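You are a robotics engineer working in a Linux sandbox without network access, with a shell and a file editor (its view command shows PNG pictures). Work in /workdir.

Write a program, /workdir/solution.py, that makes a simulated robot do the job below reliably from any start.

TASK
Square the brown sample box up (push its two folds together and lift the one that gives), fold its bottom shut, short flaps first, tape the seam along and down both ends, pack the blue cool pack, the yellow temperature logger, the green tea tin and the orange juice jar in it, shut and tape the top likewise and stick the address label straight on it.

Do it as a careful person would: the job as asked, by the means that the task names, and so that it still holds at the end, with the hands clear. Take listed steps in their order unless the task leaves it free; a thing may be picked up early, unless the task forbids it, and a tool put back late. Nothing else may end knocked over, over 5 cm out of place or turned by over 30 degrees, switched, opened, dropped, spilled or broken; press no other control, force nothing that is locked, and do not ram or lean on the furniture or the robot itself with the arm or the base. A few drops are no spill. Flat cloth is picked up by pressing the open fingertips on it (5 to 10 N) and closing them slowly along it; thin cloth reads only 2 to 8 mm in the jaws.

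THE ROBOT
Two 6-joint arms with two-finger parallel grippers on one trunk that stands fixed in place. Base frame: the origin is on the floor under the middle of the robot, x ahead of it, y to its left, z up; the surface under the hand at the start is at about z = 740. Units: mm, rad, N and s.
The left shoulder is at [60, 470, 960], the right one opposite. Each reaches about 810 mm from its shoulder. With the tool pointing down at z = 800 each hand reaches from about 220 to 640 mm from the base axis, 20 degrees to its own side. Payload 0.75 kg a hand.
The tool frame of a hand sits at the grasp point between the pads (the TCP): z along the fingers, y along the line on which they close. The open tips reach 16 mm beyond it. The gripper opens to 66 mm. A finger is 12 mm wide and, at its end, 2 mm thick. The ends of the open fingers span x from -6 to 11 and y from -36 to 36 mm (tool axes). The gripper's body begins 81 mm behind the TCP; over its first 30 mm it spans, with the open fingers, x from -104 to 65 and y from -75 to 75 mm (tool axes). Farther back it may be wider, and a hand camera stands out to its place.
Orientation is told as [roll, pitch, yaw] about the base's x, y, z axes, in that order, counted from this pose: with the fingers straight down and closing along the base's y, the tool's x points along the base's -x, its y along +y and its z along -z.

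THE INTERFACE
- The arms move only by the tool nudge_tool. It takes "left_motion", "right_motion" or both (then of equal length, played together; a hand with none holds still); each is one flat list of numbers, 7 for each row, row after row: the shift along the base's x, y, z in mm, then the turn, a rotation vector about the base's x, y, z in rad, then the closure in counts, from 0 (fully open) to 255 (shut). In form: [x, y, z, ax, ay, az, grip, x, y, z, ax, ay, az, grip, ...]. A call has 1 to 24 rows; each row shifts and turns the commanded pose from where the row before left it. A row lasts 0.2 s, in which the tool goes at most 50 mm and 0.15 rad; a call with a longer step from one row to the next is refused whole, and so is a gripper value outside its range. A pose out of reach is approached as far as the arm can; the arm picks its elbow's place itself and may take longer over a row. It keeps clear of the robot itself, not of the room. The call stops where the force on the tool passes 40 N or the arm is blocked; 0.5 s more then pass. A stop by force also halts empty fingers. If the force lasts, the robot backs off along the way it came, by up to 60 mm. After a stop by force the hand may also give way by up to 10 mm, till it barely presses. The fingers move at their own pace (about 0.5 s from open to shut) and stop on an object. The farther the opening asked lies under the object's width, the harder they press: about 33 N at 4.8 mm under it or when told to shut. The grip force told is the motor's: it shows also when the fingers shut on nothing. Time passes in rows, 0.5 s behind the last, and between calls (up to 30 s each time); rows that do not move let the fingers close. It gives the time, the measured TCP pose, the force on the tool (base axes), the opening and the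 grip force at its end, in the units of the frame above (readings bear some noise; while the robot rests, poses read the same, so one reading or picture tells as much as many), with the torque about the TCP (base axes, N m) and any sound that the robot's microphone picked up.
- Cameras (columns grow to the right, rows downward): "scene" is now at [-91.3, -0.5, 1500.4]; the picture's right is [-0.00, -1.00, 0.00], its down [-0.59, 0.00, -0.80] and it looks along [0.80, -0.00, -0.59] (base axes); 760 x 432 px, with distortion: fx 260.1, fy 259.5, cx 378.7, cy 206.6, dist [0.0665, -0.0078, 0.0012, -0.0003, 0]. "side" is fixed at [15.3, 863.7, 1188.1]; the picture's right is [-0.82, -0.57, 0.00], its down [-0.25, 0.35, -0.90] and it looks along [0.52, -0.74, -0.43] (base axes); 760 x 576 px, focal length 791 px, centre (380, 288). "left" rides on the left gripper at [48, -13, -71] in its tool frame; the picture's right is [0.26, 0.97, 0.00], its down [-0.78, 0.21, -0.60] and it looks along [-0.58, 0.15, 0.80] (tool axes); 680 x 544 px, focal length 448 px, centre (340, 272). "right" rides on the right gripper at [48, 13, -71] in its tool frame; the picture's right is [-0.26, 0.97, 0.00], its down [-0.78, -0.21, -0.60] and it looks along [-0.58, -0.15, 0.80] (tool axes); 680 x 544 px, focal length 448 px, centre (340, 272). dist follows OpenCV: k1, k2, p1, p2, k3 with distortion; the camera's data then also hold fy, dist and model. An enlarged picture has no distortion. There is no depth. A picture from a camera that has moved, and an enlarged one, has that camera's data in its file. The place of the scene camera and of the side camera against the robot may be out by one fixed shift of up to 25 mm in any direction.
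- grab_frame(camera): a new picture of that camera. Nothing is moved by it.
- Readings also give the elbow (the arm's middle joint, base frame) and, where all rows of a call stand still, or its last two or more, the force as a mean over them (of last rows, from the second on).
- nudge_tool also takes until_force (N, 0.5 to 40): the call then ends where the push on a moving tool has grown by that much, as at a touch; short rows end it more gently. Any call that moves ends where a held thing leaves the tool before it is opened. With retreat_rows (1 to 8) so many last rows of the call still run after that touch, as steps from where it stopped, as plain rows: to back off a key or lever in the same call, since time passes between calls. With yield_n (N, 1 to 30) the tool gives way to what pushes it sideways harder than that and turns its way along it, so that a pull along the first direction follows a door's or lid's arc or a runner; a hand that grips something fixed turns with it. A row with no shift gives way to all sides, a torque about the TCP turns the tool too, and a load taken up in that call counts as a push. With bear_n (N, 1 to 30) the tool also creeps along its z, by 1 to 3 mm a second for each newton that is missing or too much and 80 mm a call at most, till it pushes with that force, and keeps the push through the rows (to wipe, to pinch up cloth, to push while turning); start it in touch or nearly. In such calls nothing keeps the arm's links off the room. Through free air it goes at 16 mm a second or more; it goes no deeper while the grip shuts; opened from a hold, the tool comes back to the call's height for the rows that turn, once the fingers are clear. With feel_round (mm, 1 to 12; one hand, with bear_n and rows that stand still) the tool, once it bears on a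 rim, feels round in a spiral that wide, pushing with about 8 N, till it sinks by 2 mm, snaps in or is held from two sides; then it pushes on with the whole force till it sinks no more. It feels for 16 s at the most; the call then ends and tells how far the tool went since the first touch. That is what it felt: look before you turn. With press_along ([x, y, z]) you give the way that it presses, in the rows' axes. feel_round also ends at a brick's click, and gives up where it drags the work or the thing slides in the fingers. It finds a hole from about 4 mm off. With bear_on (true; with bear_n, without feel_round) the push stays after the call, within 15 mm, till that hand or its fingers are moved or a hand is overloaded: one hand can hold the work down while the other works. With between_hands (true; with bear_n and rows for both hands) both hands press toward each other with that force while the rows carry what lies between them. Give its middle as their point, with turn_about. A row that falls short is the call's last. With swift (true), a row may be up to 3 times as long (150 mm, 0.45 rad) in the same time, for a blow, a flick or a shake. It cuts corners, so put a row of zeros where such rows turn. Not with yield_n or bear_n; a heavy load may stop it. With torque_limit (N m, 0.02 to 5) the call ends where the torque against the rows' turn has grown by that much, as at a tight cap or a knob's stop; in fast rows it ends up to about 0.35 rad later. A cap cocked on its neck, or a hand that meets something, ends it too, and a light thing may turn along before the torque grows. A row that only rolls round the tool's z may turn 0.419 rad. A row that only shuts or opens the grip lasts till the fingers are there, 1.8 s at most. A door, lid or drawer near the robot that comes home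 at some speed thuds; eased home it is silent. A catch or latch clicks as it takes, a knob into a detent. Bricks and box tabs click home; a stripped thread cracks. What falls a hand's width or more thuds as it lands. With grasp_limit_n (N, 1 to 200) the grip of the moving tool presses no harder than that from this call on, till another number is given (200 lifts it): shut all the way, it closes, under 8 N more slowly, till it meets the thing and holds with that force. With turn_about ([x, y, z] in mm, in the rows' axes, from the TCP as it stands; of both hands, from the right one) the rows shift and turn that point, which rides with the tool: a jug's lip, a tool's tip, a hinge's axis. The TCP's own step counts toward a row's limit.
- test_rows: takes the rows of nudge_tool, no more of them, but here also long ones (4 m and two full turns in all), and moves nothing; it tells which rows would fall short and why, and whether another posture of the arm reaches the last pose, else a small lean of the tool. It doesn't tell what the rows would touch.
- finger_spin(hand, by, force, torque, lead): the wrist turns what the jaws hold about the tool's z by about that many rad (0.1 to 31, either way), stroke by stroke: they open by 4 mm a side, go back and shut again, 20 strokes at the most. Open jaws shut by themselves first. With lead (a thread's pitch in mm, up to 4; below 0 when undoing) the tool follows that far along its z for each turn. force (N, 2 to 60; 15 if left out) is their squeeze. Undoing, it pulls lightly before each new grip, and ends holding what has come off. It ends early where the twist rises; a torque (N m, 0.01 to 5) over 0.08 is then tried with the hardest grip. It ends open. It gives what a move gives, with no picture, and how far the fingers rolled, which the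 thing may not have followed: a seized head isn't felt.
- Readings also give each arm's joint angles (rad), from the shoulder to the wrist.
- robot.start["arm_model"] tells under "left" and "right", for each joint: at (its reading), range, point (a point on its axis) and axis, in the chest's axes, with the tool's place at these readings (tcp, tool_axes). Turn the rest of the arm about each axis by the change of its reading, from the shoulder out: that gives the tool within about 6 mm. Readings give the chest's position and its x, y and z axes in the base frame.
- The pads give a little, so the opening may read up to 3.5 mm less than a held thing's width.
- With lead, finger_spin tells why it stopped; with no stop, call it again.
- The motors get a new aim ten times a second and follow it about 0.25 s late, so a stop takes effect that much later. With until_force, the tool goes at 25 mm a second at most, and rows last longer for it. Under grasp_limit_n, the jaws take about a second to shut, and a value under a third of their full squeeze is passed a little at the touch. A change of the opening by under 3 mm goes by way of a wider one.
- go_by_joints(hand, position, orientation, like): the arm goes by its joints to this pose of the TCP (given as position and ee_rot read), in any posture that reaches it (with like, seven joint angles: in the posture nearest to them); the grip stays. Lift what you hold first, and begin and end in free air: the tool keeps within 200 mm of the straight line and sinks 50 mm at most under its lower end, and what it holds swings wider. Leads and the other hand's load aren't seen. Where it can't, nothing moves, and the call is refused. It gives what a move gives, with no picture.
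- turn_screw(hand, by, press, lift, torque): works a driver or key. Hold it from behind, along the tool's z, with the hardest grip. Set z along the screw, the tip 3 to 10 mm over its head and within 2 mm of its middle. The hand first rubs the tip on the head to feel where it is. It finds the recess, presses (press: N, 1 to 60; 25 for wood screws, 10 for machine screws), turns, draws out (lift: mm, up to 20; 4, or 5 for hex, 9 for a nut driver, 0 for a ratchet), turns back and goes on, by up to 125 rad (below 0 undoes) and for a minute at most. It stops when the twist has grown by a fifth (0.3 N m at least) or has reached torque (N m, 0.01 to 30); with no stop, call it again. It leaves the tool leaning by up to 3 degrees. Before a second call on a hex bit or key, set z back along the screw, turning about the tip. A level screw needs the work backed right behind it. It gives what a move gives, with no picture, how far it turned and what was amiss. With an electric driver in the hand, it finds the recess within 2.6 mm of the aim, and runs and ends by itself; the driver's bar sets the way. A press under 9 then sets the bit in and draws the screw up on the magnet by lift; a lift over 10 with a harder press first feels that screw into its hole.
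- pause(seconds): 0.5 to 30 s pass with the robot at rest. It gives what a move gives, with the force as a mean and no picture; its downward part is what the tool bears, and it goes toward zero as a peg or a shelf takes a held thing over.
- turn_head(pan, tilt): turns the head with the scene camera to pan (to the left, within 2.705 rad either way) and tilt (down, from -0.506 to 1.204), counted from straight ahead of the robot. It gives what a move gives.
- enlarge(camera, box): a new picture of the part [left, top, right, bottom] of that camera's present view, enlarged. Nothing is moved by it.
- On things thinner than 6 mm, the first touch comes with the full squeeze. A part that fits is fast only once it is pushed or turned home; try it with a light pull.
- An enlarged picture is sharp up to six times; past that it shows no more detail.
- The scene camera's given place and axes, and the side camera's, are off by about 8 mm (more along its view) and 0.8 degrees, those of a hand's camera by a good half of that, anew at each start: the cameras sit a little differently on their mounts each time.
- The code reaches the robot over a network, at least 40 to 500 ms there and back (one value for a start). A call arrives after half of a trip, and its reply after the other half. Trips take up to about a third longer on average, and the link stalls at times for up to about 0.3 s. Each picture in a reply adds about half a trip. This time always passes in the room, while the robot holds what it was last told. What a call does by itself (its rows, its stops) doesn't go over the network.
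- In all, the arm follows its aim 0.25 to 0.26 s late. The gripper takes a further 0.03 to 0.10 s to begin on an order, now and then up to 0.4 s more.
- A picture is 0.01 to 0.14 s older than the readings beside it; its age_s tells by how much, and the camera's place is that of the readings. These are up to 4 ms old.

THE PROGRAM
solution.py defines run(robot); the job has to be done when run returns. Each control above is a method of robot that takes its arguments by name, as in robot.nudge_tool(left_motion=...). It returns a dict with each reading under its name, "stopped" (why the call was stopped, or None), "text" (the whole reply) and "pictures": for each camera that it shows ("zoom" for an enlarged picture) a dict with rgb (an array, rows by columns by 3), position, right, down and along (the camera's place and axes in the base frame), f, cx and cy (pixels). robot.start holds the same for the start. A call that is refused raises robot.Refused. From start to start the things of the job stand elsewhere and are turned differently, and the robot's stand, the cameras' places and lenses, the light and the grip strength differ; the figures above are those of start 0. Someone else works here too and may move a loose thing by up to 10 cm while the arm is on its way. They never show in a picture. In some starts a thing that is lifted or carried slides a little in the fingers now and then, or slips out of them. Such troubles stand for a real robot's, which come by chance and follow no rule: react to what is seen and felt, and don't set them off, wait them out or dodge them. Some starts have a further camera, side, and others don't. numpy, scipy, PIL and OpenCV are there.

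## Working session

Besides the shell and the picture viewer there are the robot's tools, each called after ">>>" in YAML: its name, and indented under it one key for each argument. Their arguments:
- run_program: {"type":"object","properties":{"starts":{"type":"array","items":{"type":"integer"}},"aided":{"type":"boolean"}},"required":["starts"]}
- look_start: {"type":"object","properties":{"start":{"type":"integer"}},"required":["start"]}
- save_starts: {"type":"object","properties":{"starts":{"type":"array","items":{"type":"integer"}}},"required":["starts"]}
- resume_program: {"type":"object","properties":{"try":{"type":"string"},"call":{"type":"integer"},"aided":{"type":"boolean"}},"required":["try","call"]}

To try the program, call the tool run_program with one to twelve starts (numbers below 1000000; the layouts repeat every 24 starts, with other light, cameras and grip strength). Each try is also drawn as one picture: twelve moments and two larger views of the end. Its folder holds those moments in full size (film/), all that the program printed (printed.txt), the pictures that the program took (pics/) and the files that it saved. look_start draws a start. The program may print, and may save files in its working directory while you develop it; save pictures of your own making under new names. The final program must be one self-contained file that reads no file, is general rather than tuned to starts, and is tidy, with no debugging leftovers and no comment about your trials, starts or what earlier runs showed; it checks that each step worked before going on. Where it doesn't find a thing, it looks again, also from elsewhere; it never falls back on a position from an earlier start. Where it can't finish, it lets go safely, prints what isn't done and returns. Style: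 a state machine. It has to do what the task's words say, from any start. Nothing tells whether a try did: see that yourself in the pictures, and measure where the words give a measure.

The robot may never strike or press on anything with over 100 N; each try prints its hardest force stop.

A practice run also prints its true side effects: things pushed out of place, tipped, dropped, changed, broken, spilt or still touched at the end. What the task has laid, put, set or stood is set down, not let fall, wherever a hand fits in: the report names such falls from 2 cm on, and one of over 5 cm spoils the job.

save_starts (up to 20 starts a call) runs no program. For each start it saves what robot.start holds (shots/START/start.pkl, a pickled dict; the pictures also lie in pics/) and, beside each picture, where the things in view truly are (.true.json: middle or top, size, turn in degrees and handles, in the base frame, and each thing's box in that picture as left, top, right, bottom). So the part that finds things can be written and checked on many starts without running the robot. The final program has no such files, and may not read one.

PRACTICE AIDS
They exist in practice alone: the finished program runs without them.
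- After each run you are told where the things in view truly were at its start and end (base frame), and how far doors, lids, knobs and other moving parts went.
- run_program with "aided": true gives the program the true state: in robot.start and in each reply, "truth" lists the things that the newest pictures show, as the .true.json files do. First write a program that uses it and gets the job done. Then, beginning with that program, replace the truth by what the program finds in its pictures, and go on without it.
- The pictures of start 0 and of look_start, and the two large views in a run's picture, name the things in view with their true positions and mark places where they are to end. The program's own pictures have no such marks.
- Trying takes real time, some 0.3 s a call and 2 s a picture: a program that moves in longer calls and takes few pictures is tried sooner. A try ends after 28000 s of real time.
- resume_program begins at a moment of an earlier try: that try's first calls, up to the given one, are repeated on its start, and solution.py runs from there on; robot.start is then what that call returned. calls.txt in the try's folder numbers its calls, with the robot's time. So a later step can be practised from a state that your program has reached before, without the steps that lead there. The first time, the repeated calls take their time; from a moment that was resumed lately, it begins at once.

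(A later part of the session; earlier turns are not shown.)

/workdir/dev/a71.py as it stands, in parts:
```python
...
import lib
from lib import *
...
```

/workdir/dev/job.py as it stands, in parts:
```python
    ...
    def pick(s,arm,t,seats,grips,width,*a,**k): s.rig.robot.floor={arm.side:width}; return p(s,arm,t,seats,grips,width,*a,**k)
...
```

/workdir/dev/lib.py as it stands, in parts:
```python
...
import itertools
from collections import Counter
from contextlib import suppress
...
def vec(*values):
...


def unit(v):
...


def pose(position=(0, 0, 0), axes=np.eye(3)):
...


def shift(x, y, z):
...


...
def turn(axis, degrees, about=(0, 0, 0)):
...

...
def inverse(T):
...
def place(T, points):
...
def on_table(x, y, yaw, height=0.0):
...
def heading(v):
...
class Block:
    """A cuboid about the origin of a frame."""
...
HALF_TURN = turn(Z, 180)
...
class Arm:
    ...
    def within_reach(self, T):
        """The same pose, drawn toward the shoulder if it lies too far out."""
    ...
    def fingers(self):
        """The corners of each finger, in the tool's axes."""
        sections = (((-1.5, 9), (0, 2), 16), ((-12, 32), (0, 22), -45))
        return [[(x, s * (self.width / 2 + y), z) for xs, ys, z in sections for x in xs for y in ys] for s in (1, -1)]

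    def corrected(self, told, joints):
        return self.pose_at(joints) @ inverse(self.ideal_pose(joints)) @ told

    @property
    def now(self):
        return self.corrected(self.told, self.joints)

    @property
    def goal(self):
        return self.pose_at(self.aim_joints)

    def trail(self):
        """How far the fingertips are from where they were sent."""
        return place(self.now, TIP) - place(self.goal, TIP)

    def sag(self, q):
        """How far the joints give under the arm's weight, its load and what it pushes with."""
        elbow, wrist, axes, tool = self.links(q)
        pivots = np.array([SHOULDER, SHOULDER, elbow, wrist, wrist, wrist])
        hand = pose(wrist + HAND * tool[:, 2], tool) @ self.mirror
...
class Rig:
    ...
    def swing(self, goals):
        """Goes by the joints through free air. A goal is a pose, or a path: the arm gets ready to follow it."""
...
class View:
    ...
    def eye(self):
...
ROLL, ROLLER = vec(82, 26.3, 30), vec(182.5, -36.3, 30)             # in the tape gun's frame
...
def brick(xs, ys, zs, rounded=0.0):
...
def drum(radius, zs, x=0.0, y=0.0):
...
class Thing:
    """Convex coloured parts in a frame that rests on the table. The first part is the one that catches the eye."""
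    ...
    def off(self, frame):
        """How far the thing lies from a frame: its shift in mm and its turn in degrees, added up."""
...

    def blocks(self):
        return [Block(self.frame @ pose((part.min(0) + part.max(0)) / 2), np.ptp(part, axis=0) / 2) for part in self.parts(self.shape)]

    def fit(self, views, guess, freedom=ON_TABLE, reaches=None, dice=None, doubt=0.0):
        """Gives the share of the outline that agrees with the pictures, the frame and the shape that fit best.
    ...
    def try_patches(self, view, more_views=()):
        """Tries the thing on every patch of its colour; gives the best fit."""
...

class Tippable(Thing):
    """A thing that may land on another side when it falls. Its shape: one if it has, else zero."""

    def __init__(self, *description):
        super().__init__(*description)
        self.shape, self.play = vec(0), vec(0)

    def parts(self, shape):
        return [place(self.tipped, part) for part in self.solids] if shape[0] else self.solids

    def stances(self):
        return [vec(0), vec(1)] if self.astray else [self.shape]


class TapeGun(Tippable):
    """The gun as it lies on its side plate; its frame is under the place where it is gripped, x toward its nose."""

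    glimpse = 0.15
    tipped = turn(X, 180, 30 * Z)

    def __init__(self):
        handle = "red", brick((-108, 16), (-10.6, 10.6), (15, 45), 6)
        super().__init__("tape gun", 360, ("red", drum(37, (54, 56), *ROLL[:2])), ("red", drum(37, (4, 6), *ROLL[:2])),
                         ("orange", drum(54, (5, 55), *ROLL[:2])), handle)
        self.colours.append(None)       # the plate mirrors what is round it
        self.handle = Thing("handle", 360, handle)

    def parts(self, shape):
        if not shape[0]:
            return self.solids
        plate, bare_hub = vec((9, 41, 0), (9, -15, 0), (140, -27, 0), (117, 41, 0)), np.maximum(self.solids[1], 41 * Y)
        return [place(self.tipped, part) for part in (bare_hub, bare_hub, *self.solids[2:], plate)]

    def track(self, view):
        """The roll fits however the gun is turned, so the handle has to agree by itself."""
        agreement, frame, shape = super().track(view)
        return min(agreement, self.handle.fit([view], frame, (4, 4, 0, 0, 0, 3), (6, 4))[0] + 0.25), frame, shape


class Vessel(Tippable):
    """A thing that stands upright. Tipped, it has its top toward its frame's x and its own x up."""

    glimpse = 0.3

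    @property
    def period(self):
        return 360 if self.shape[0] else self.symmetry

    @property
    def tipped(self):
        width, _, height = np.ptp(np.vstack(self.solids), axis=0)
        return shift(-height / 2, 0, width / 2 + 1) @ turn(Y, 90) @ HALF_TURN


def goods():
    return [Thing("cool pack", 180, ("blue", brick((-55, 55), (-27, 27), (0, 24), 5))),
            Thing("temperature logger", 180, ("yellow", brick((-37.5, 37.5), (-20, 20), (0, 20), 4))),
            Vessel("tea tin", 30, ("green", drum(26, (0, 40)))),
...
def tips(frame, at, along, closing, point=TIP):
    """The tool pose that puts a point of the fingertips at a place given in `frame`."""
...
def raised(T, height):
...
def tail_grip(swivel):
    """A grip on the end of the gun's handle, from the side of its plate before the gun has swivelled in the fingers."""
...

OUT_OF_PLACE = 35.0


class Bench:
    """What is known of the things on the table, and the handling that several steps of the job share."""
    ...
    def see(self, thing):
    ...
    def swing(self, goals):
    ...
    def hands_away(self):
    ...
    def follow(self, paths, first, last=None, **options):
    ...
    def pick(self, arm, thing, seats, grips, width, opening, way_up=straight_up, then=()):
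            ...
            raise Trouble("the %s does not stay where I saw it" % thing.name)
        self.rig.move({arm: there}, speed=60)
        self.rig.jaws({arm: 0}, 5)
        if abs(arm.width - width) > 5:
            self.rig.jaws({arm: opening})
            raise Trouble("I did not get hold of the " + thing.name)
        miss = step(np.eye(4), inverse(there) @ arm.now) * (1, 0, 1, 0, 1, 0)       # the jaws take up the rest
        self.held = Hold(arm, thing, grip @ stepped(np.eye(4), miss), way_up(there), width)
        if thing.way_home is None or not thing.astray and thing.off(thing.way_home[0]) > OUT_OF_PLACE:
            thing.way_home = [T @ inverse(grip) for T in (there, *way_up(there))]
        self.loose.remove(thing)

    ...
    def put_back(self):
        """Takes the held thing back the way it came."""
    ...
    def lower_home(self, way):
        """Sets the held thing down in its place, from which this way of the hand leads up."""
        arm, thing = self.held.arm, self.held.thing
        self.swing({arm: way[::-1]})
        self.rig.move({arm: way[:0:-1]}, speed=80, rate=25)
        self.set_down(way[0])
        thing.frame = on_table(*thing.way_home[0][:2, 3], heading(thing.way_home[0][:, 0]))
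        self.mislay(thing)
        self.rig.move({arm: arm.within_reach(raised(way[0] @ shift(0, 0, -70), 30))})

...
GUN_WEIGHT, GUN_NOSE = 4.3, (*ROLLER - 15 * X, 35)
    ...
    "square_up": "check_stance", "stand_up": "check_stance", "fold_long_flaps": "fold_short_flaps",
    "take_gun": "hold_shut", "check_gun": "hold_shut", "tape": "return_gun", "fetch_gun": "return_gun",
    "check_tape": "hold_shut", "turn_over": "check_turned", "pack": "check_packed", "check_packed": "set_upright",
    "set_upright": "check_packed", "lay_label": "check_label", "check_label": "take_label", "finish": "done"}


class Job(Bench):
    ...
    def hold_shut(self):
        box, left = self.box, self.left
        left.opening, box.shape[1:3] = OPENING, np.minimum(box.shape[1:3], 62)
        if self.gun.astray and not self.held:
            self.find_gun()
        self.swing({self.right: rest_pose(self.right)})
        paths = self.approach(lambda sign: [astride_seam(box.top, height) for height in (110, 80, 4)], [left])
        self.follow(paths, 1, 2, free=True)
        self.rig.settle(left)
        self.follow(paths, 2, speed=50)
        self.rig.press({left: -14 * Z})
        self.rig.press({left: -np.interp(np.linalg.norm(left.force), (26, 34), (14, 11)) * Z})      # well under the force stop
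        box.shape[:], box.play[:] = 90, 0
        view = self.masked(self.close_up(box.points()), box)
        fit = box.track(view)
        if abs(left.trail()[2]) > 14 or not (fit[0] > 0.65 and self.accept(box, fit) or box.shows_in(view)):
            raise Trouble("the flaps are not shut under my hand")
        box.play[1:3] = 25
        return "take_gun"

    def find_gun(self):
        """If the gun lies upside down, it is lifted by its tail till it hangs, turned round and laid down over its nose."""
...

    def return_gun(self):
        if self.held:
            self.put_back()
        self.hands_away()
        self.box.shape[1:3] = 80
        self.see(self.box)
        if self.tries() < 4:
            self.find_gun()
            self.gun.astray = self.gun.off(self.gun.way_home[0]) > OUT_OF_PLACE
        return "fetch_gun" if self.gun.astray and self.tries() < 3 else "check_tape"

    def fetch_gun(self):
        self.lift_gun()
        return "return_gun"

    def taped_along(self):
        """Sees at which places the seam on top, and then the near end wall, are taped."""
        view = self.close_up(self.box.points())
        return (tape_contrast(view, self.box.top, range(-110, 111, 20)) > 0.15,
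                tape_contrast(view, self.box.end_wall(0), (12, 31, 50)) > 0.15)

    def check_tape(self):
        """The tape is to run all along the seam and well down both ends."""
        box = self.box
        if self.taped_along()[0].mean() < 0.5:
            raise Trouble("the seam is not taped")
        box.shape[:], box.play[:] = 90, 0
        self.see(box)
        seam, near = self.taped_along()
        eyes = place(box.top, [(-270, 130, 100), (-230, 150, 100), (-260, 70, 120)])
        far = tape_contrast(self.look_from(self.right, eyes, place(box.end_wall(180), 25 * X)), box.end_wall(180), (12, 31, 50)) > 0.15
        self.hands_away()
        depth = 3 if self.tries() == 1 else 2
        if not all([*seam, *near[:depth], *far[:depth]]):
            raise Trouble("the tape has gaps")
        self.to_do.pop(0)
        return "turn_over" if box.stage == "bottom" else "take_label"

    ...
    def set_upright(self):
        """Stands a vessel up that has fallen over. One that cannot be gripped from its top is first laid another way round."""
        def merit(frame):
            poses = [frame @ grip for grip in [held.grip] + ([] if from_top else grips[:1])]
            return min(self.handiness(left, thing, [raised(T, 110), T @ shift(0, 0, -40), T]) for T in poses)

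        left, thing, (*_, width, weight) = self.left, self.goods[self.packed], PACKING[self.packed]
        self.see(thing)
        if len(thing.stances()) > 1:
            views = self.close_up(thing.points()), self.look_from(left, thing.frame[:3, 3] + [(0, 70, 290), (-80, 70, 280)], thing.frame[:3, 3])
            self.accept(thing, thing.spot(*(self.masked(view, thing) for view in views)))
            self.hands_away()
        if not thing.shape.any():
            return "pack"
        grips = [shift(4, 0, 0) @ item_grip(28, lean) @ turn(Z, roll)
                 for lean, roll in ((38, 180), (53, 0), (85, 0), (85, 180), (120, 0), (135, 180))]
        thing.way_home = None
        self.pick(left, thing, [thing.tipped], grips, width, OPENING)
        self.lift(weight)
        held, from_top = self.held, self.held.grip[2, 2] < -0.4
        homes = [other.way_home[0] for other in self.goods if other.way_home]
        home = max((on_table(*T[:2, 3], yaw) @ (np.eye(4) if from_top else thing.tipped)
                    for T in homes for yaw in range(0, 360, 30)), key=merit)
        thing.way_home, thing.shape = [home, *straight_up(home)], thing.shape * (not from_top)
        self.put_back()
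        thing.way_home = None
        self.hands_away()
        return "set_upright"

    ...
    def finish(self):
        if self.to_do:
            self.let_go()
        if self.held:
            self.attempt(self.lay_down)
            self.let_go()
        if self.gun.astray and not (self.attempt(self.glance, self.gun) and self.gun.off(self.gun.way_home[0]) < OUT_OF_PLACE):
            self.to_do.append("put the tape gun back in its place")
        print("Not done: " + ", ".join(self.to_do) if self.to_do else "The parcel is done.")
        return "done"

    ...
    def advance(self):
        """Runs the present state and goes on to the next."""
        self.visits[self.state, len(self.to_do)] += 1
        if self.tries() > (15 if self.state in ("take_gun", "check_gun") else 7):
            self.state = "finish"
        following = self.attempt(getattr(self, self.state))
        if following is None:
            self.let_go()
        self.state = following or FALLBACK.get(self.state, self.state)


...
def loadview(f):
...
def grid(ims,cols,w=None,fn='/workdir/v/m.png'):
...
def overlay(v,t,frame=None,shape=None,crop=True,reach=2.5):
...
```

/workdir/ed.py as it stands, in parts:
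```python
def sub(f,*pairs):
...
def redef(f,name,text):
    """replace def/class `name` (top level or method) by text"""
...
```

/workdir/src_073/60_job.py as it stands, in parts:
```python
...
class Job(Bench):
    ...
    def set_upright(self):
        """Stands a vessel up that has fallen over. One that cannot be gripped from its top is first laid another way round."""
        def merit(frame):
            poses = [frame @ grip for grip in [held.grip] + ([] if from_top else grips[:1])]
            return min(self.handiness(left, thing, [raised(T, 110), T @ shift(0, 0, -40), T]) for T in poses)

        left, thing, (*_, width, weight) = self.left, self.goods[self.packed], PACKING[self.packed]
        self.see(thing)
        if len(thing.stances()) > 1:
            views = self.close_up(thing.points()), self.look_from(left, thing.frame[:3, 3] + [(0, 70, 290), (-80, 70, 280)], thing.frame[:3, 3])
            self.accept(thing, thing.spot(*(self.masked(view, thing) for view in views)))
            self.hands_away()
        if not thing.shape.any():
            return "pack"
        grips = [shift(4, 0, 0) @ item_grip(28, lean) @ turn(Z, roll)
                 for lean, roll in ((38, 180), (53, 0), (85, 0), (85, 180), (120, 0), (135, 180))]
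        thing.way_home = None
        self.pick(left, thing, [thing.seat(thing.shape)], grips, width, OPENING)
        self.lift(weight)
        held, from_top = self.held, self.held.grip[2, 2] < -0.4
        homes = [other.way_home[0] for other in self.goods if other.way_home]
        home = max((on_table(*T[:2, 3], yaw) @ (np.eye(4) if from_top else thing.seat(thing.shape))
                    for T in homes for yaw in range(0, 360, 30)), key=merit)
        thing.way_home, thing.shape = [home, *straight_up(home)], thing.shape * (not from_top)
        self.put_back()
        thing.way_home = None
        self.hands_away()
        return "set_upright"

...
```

View /workdir/v/m.png

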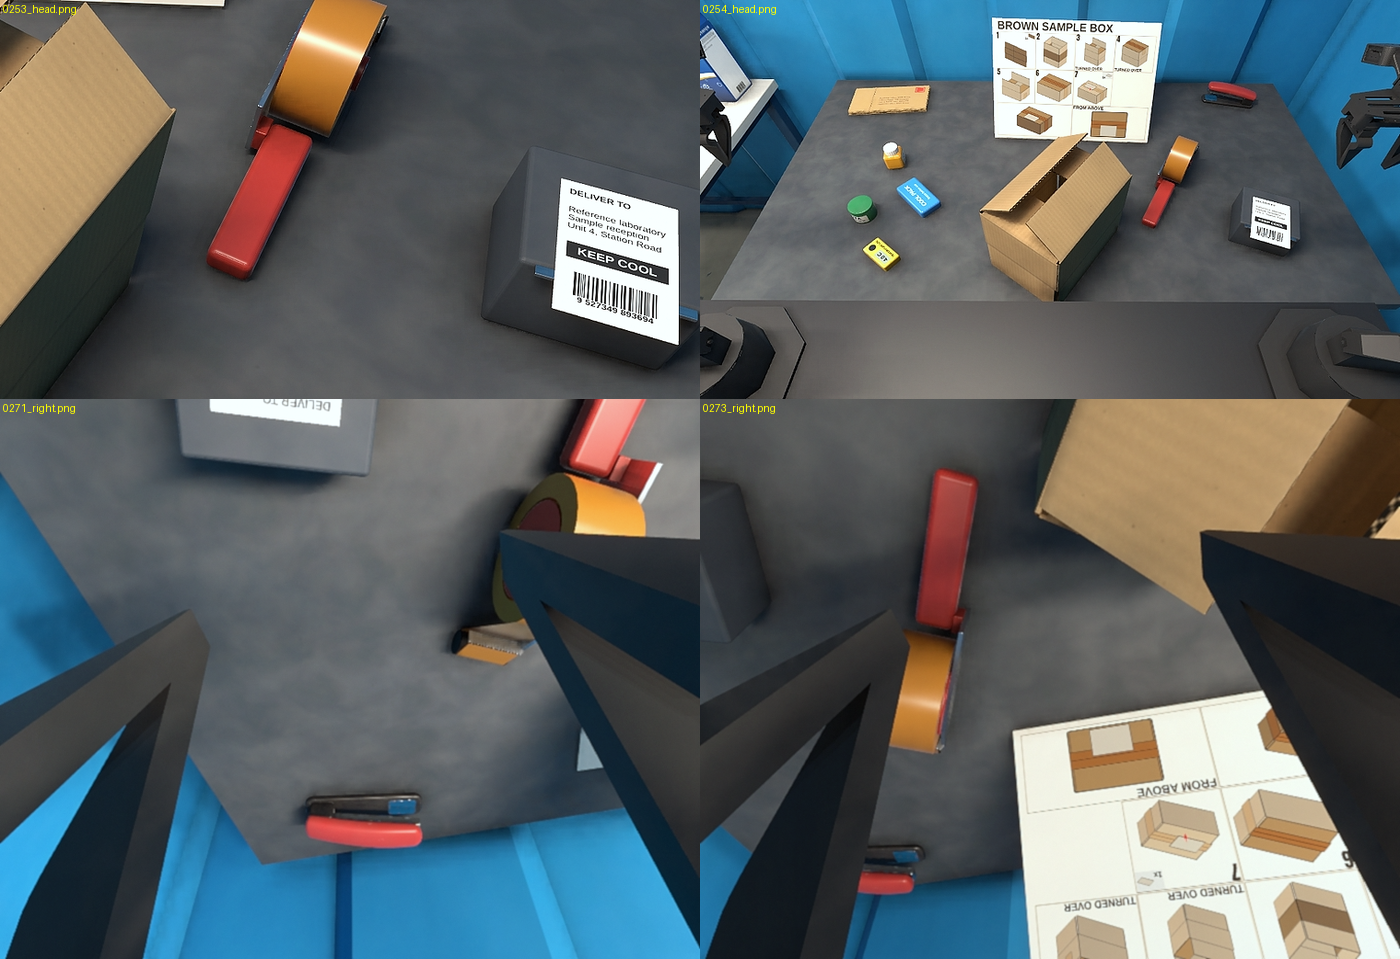

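```bash
cd /workdir && python3 - <<'E'
from ed import *
redef(50,'Tippable','''
class Tippable(Thing):
    """A thing that may land on another side when it falls. Its shape: the angle by which it is tipped over."""

    angles = (0, 90)

    def __init__(self, *description):
        super().__init__(*description)
        self.shape, self.play = vec(0), vec(0)

    def stances(self):
        return [vec(angle) for angle in self.angles] if self.astray else [self.shape]
''')
redef(50,'TapeGun','''
class TapeGun(Tippable):
    """The gun as it lies on its side plate; its frame is under the place where it is gripped, x toward its nose."""

    glimpse = 0.15
    angles = (0, 90, 180, 270)

    def __init__(self):
        handle = "red", brick((-108, 16), (-10.6, 10.6), (15, 45), 6)
        super().__init__("tape gun", 360, ("red", drum(37, (54, 56), *ROLL[:2])), ("red", drum(37, (4, 6), *ROLL[:2])),
                         ("orange", drum(54, (5, 55), *ROLL[:2])), handle)
        self.colours.append(None)       # the plate mirrors what is round it
        self.handle = Thing("handle", 360, handle)

    @staticmethod
    def seat(shape):
        """The gun's own axes in its frame. On edge it rests on its tail, and on its roller or its roll."""
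        rise, lift = {90: (7.4, -5.5), 270: (21, 19)}.get(shape[0], (0, 0))
        return shift(0, 0, 30 + lift) @ turn(Y, -rise) @ turn(X, shape[0]) @ shift(0, 0, -30)

    def parts(self, shape):
        if not shape[0]:
            return self.solids
        hub, covered_hub, roll, handle = self.solids
        plate = vec((9, 41, 0), (9, -15, 0), (140, -27, 0), (117, 41, 0))
        return [place(self.seat(shape), part) for part in (handle, hub, roll, np.maximum(covered_hub, 41 * Y), plate)]

    def track(self, view):
        """The roll fits however the gun is turned, so the handle has to agree by itself."""
        agreement, frame, shape = super().track(view)
        return min(agreement, self.handle.fit([view], frame @ self.seat(shape), (4, 4, 4, 0, 3, 3), (6, 4))[0] + 0.25), frame, shape
''')
redef(50,'Vessel','''
class Vessel(Tippable):
    """A thing that stands upright, or lies with its top toward its frame's x."""

    glimpse = 0.3

    @property
    def period(self):
        return 360 if self.shape[0] else self.symmetry

    def seat(self, shape):
        """The vessel's own axes in its frame. Where it lies on its side, its own x is up."""
        width, _, height = np.ptp(np.vstack(self.solids), axis=0)
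        return shift(-height / 2, 0, width / 2 + 1) @ turn(Y, 90) @ HALF_TURN if shape[0] else np.eye(4)

    def parts(self, shape):
        return [place(self.seat(shape), part) for part in self.solids]
''')
redef(60,'find_gun','')
sub(60,'[thing.tipped], grips','[thing.seat(thing.shape)], grips','else thing.tipped)','else thing.seat(thing.shape))',
'''        if self.gun.astray and not self.held:
            self.find_gun()
''','',
'''    "take_gun": "hold_shut", "check_gun": "hold_shut", "tape": "return_gun", "fetch_gun": "return_gun",
''','''    **dict.fromkeys(("take_gun", "check_gun", "tape", "topple_gun", "fetch_gun"), "return_gun"),
''',
'''"finish": "done"}
''','''"finish": "done"}
MOST_TRIES = defaultdict(lambda: 7, dict.fromkeys(("hold_shut", "take_gun", "check_gun", "return_gun", "check_tape"), 16))
''',
'if self.tries() > (15 if self.state in ("take_gun", "check_gun") else 7):','if self.tries() > MOST_TRIES[self.state]:',
'depth = 3 if self.tries() == 1 else 2','depth = 3 if self.tries("tape") == 1 else 2')
sub(10,'import Counter','import Counter, defaultdict')
redef(60,'tries','''
    def tries(self, state=None):
        """How often a state, by default the present one, has been entered for the present step of the job."""
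        return self.visits[state or self.state, len(self.to_do)]
''')
redef(60,'return_gun','''
    def return_gun(self):
        """Puts the gun back, and sees whether it lies as it did."""
        gun = self.gun
        if self.held:
            self.put_back()
        self.hands_away()
        self.box.shape[1:3] = 70
        self.see(self.box)
        if gun.astray and self.tries() % 5:
            self.see(gun)
            gun.astray = not gun.is_home()
            if gun.astray:
                return "topple_gun" if gun.shape[0] % 180 else "fetch_gun"
        return "check_tape"

    def topple_gun(self):
        """Tips the gun that stands on edge over on its plate, with the fingertips against the top of its roll."""
        gun, right = self.gun, self.right
        own = gun.frame @ gun.seat(gun.shape)
        top = place(own, ROLL) + 32 * Z
        outward = unit((top - right.shoulder) * (1, 1, 0))
        path = [tips(pose(top), aside * own[:3, 2] + up * Z, outward - 2 * Z, np.cross(Z, outward))
                for aside, up in ((55, 80), (55, 0), (-25, -12), (-15, 80))]
        right.opening = 0
        self.swing({right: path})
        self.follow({right: path}, 1, speed=50)
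        return "return_gun"
''')
redef(60,'fetch_gun','''
    def fetch_gun(self):
        """Lifts the gun by its tail till it hangs, whichever side was up, and lays it down over its nose in its place."""
        gun, right = self.gun, self.right
        grip = tail_grip(180 - gun.shape[0])
        self.pick(right, gun, [gun.seat(gun.shape)], [grip, grip @ HALF_TURN], 22, 50, lambda T: [right.within_reach(raised(T, 380))])
        rolled = inverse(grip) @ self.held.grip
        self.held.grip = tail_grip(70 if gun.shape[0] else 100) @ rolled
        self.lift(GUN_WEIGHT, [GUN_NOSE])
        way = [gun.home @ turn(Y, dip, 195 * X) @ tail_grip(180 - 1.55 * dip) @ rolled for dip in range(0, 71, 14)]
        gun.shape = vec(0)
        self.lower_home(way + [right.within_reach(raised(way[-1], 100))])
        return "return_gun"
''')
sub(50,'''    def blocks(self):
        return [Block(self.frame @ pose((part.min(0)''','''    @property
    def home(self):
        return on_table(*self.way_home[0][:2, 3], heading(self.way_home[0][:, 0]))

    def is_home(self):
        return not self.shape.any() and self.off(self.home) < 35

    def blocks(self):
        return [Block(self.frame @ pose((part.min(0)''')
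sub(60,'OUT_OF_PLACE = 35.0\n\n\n','','not thing.astray and thing.off(thing.way_home[0]) > OUT_OF_PLACE','not (thing.astray or thing.is_home())',
'thing.frame = on_table(*thing.way_home[0][:2, 3], heading(thing.way_home[0][:, 0]))','thing.frame = thing.home',
'self.gun.off(self.gun.way_home[0]) < OUT_OF_PLACE','self.gun.is_home()',
'homes = [other.way_home[0] for','homes = [other.home for')
E
grep -n OUT_OF_PLACE src/*.py; ./b dev/job.py && cat > dev/a99.py <<'E'
import sys; sys.path.insert(0,'/workdir/dev')
from a71 import *
import time
g=TapeGun(); g.astray=True; ims=[]
def both(v,show=False):
    o=[]
    for s in g.angles:
        g.shape=vec(s); r=g.try_patches(v,()); o.append(r)
    if show: b=max(o,key=lambda r:r[0]); ims.append(overlay(v,g,b[1],b[2]))
    return ['%.2f'%r[0] for r in o]
for f in ('073_start140/views/0463_head','076_start138/views/0254_head','075_start138/views/0183_head'):
    t=time.time(); print(f,both(loadview('/workdir/runs/%s.png'%f),True),round(time.time()-t))
for d in sorted(glob.glob('/workdir/runs/073_start*'))[:6]:
    n=[int(l.split()[4]) for l in open(d+'/notes.txt') if l.startswith('== make_room')][0]
    fs=[x for x in sorted(glob.glob(d+'/views/*head.png')) if int(x.split('/')[-1][:4])<n]
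    print(d[-3:],both(loadview(fs[-1])),end='; ')
grid(ims,3,400)
E
python3 dev/a99.py
```

```text
073_start140/views/0463_head ['0.37', '0.24', '0.82', '0.22'] 1
076_start138/views/0254_head ['0.09', '0.38', '0.21', '0.62'] 1
075_start138/views/0183_head ['0.80', '0.22', '0.42', '0.30'] 1
128 ['0.85', '0.39', '0.48', '0.44']; 131 ['0.75', '0.41', '0.51', '0.47']; 132 ['0.78', '0.37', '0.60', '0.49']; 134 ['0.81', '0.44', '0.47', '0.51']; 135 ['0.73', '0.42', '0.49', '0.44']; 136 ['0.71', '0.40', '0.52', '0.36']; 
```

View /workdir/v/m.png

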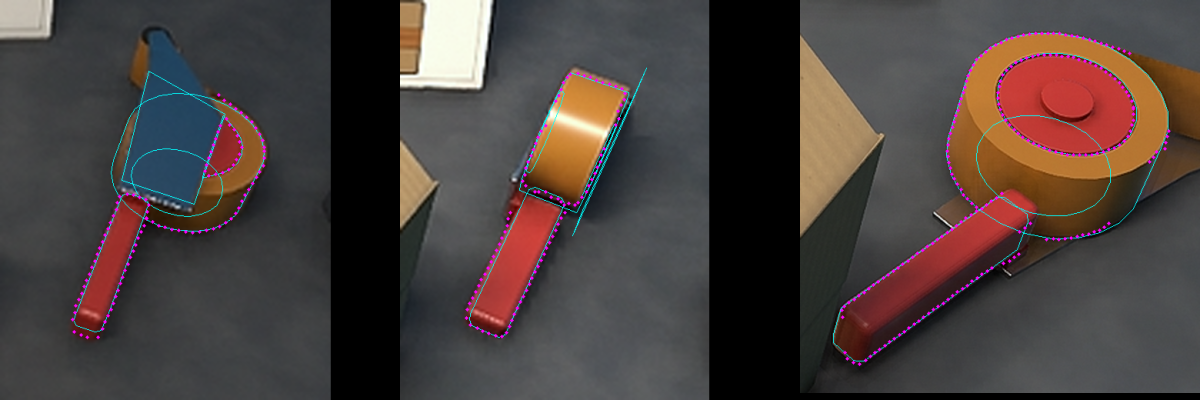

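```bash
cd /workdir && wc -l src/*.py dev/job.py && cat dev/x1.py && cat dev/a99.py
```

```text
   134 src/10_geometry.py
   398 src/20_arm.py
   164 src/30_vision.py
   144 src/40_calibrate.py
   385 src/50_things.py
   132 src/55_paths.py
   958 src/60_job.py
   117 dev/job.py
  2432 total
MAXT=9; STOP='tape'; DROPS=[0.0,0.25,0.45,0.65,0.85,1.0]
def start_hook(job):
    cg=Job.check_gun
    def check_gun(s):
        if not DROPS: return cg(s)
        f=DROPS.pop(0); a=s.right; path=[gun_at(s.box.top,*x)@s.held.first_grip for x in TAPING_COURSE]
        s.rig.obstacles=s.signs+s.box.blocks(); q=a.reach(finely(path),a.ease(path)[1])[0]; t=s.rig.route(a,q,s.left.balls(s.left.aim_joints))
        s.rig.play({a:t[:max(1,int(f*len(t)))]},True); c=place(a.now@inverse(s.held.grip),(45,16,30)); a.opening=66
        try: s.rig.play({a:[a.aim_joints]*6},False)
        except Trouble: pass
        s.rig.call('pause',seconds=2); table_view(s.rig); g=TRUTH.get('red tape gun',{}); print('drop',f,s.rig.n,c,'->',g.get('centre'),g.get('yaw'),g.get('tilt')); s.visits.clear()
        raise Slip('test')
    Job.check_gun=check_gun
import sys; sys.path.insert(0,'/workdir/dev')
from a71 import *
import time
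g=TapeGun(); g.astray=True; ims=[]
def both(v,show=False):
    o=[]
    for s in g.angles:
        g.shape=vec(s); r=g.try_patches(v,()); o.append(r)
    if show: b=max(o,key=lambda r:r[0]); ims.append(overlay(v,g,b[1],b[2]))
    return ['%.2f'%r[0] for r in o]
for f in ('073_start140/views/0463_head','076_start138/views/0254_head','075_start138/views/0183_head'):
    t=time.time(); print(f,both(loadview('/workdir/runs/%s.png'%f),True),round(time.time()-t))
for d in sorted(glob.glob('/workdir/runs/073_start*'))[:6]:
    n=[int(l.split()[4]) for l in open(d+'/notes.txt') if l.startswith('== make_room')][0]
    fs=[x for x in sorted(glob.glob(d+'/views/*head.png')) if int(x.split('/')[-1][:4])<n]
    print(d[-3:],both(loadview(fs[-1])),end='; ')
grid(ims,3,400)
```

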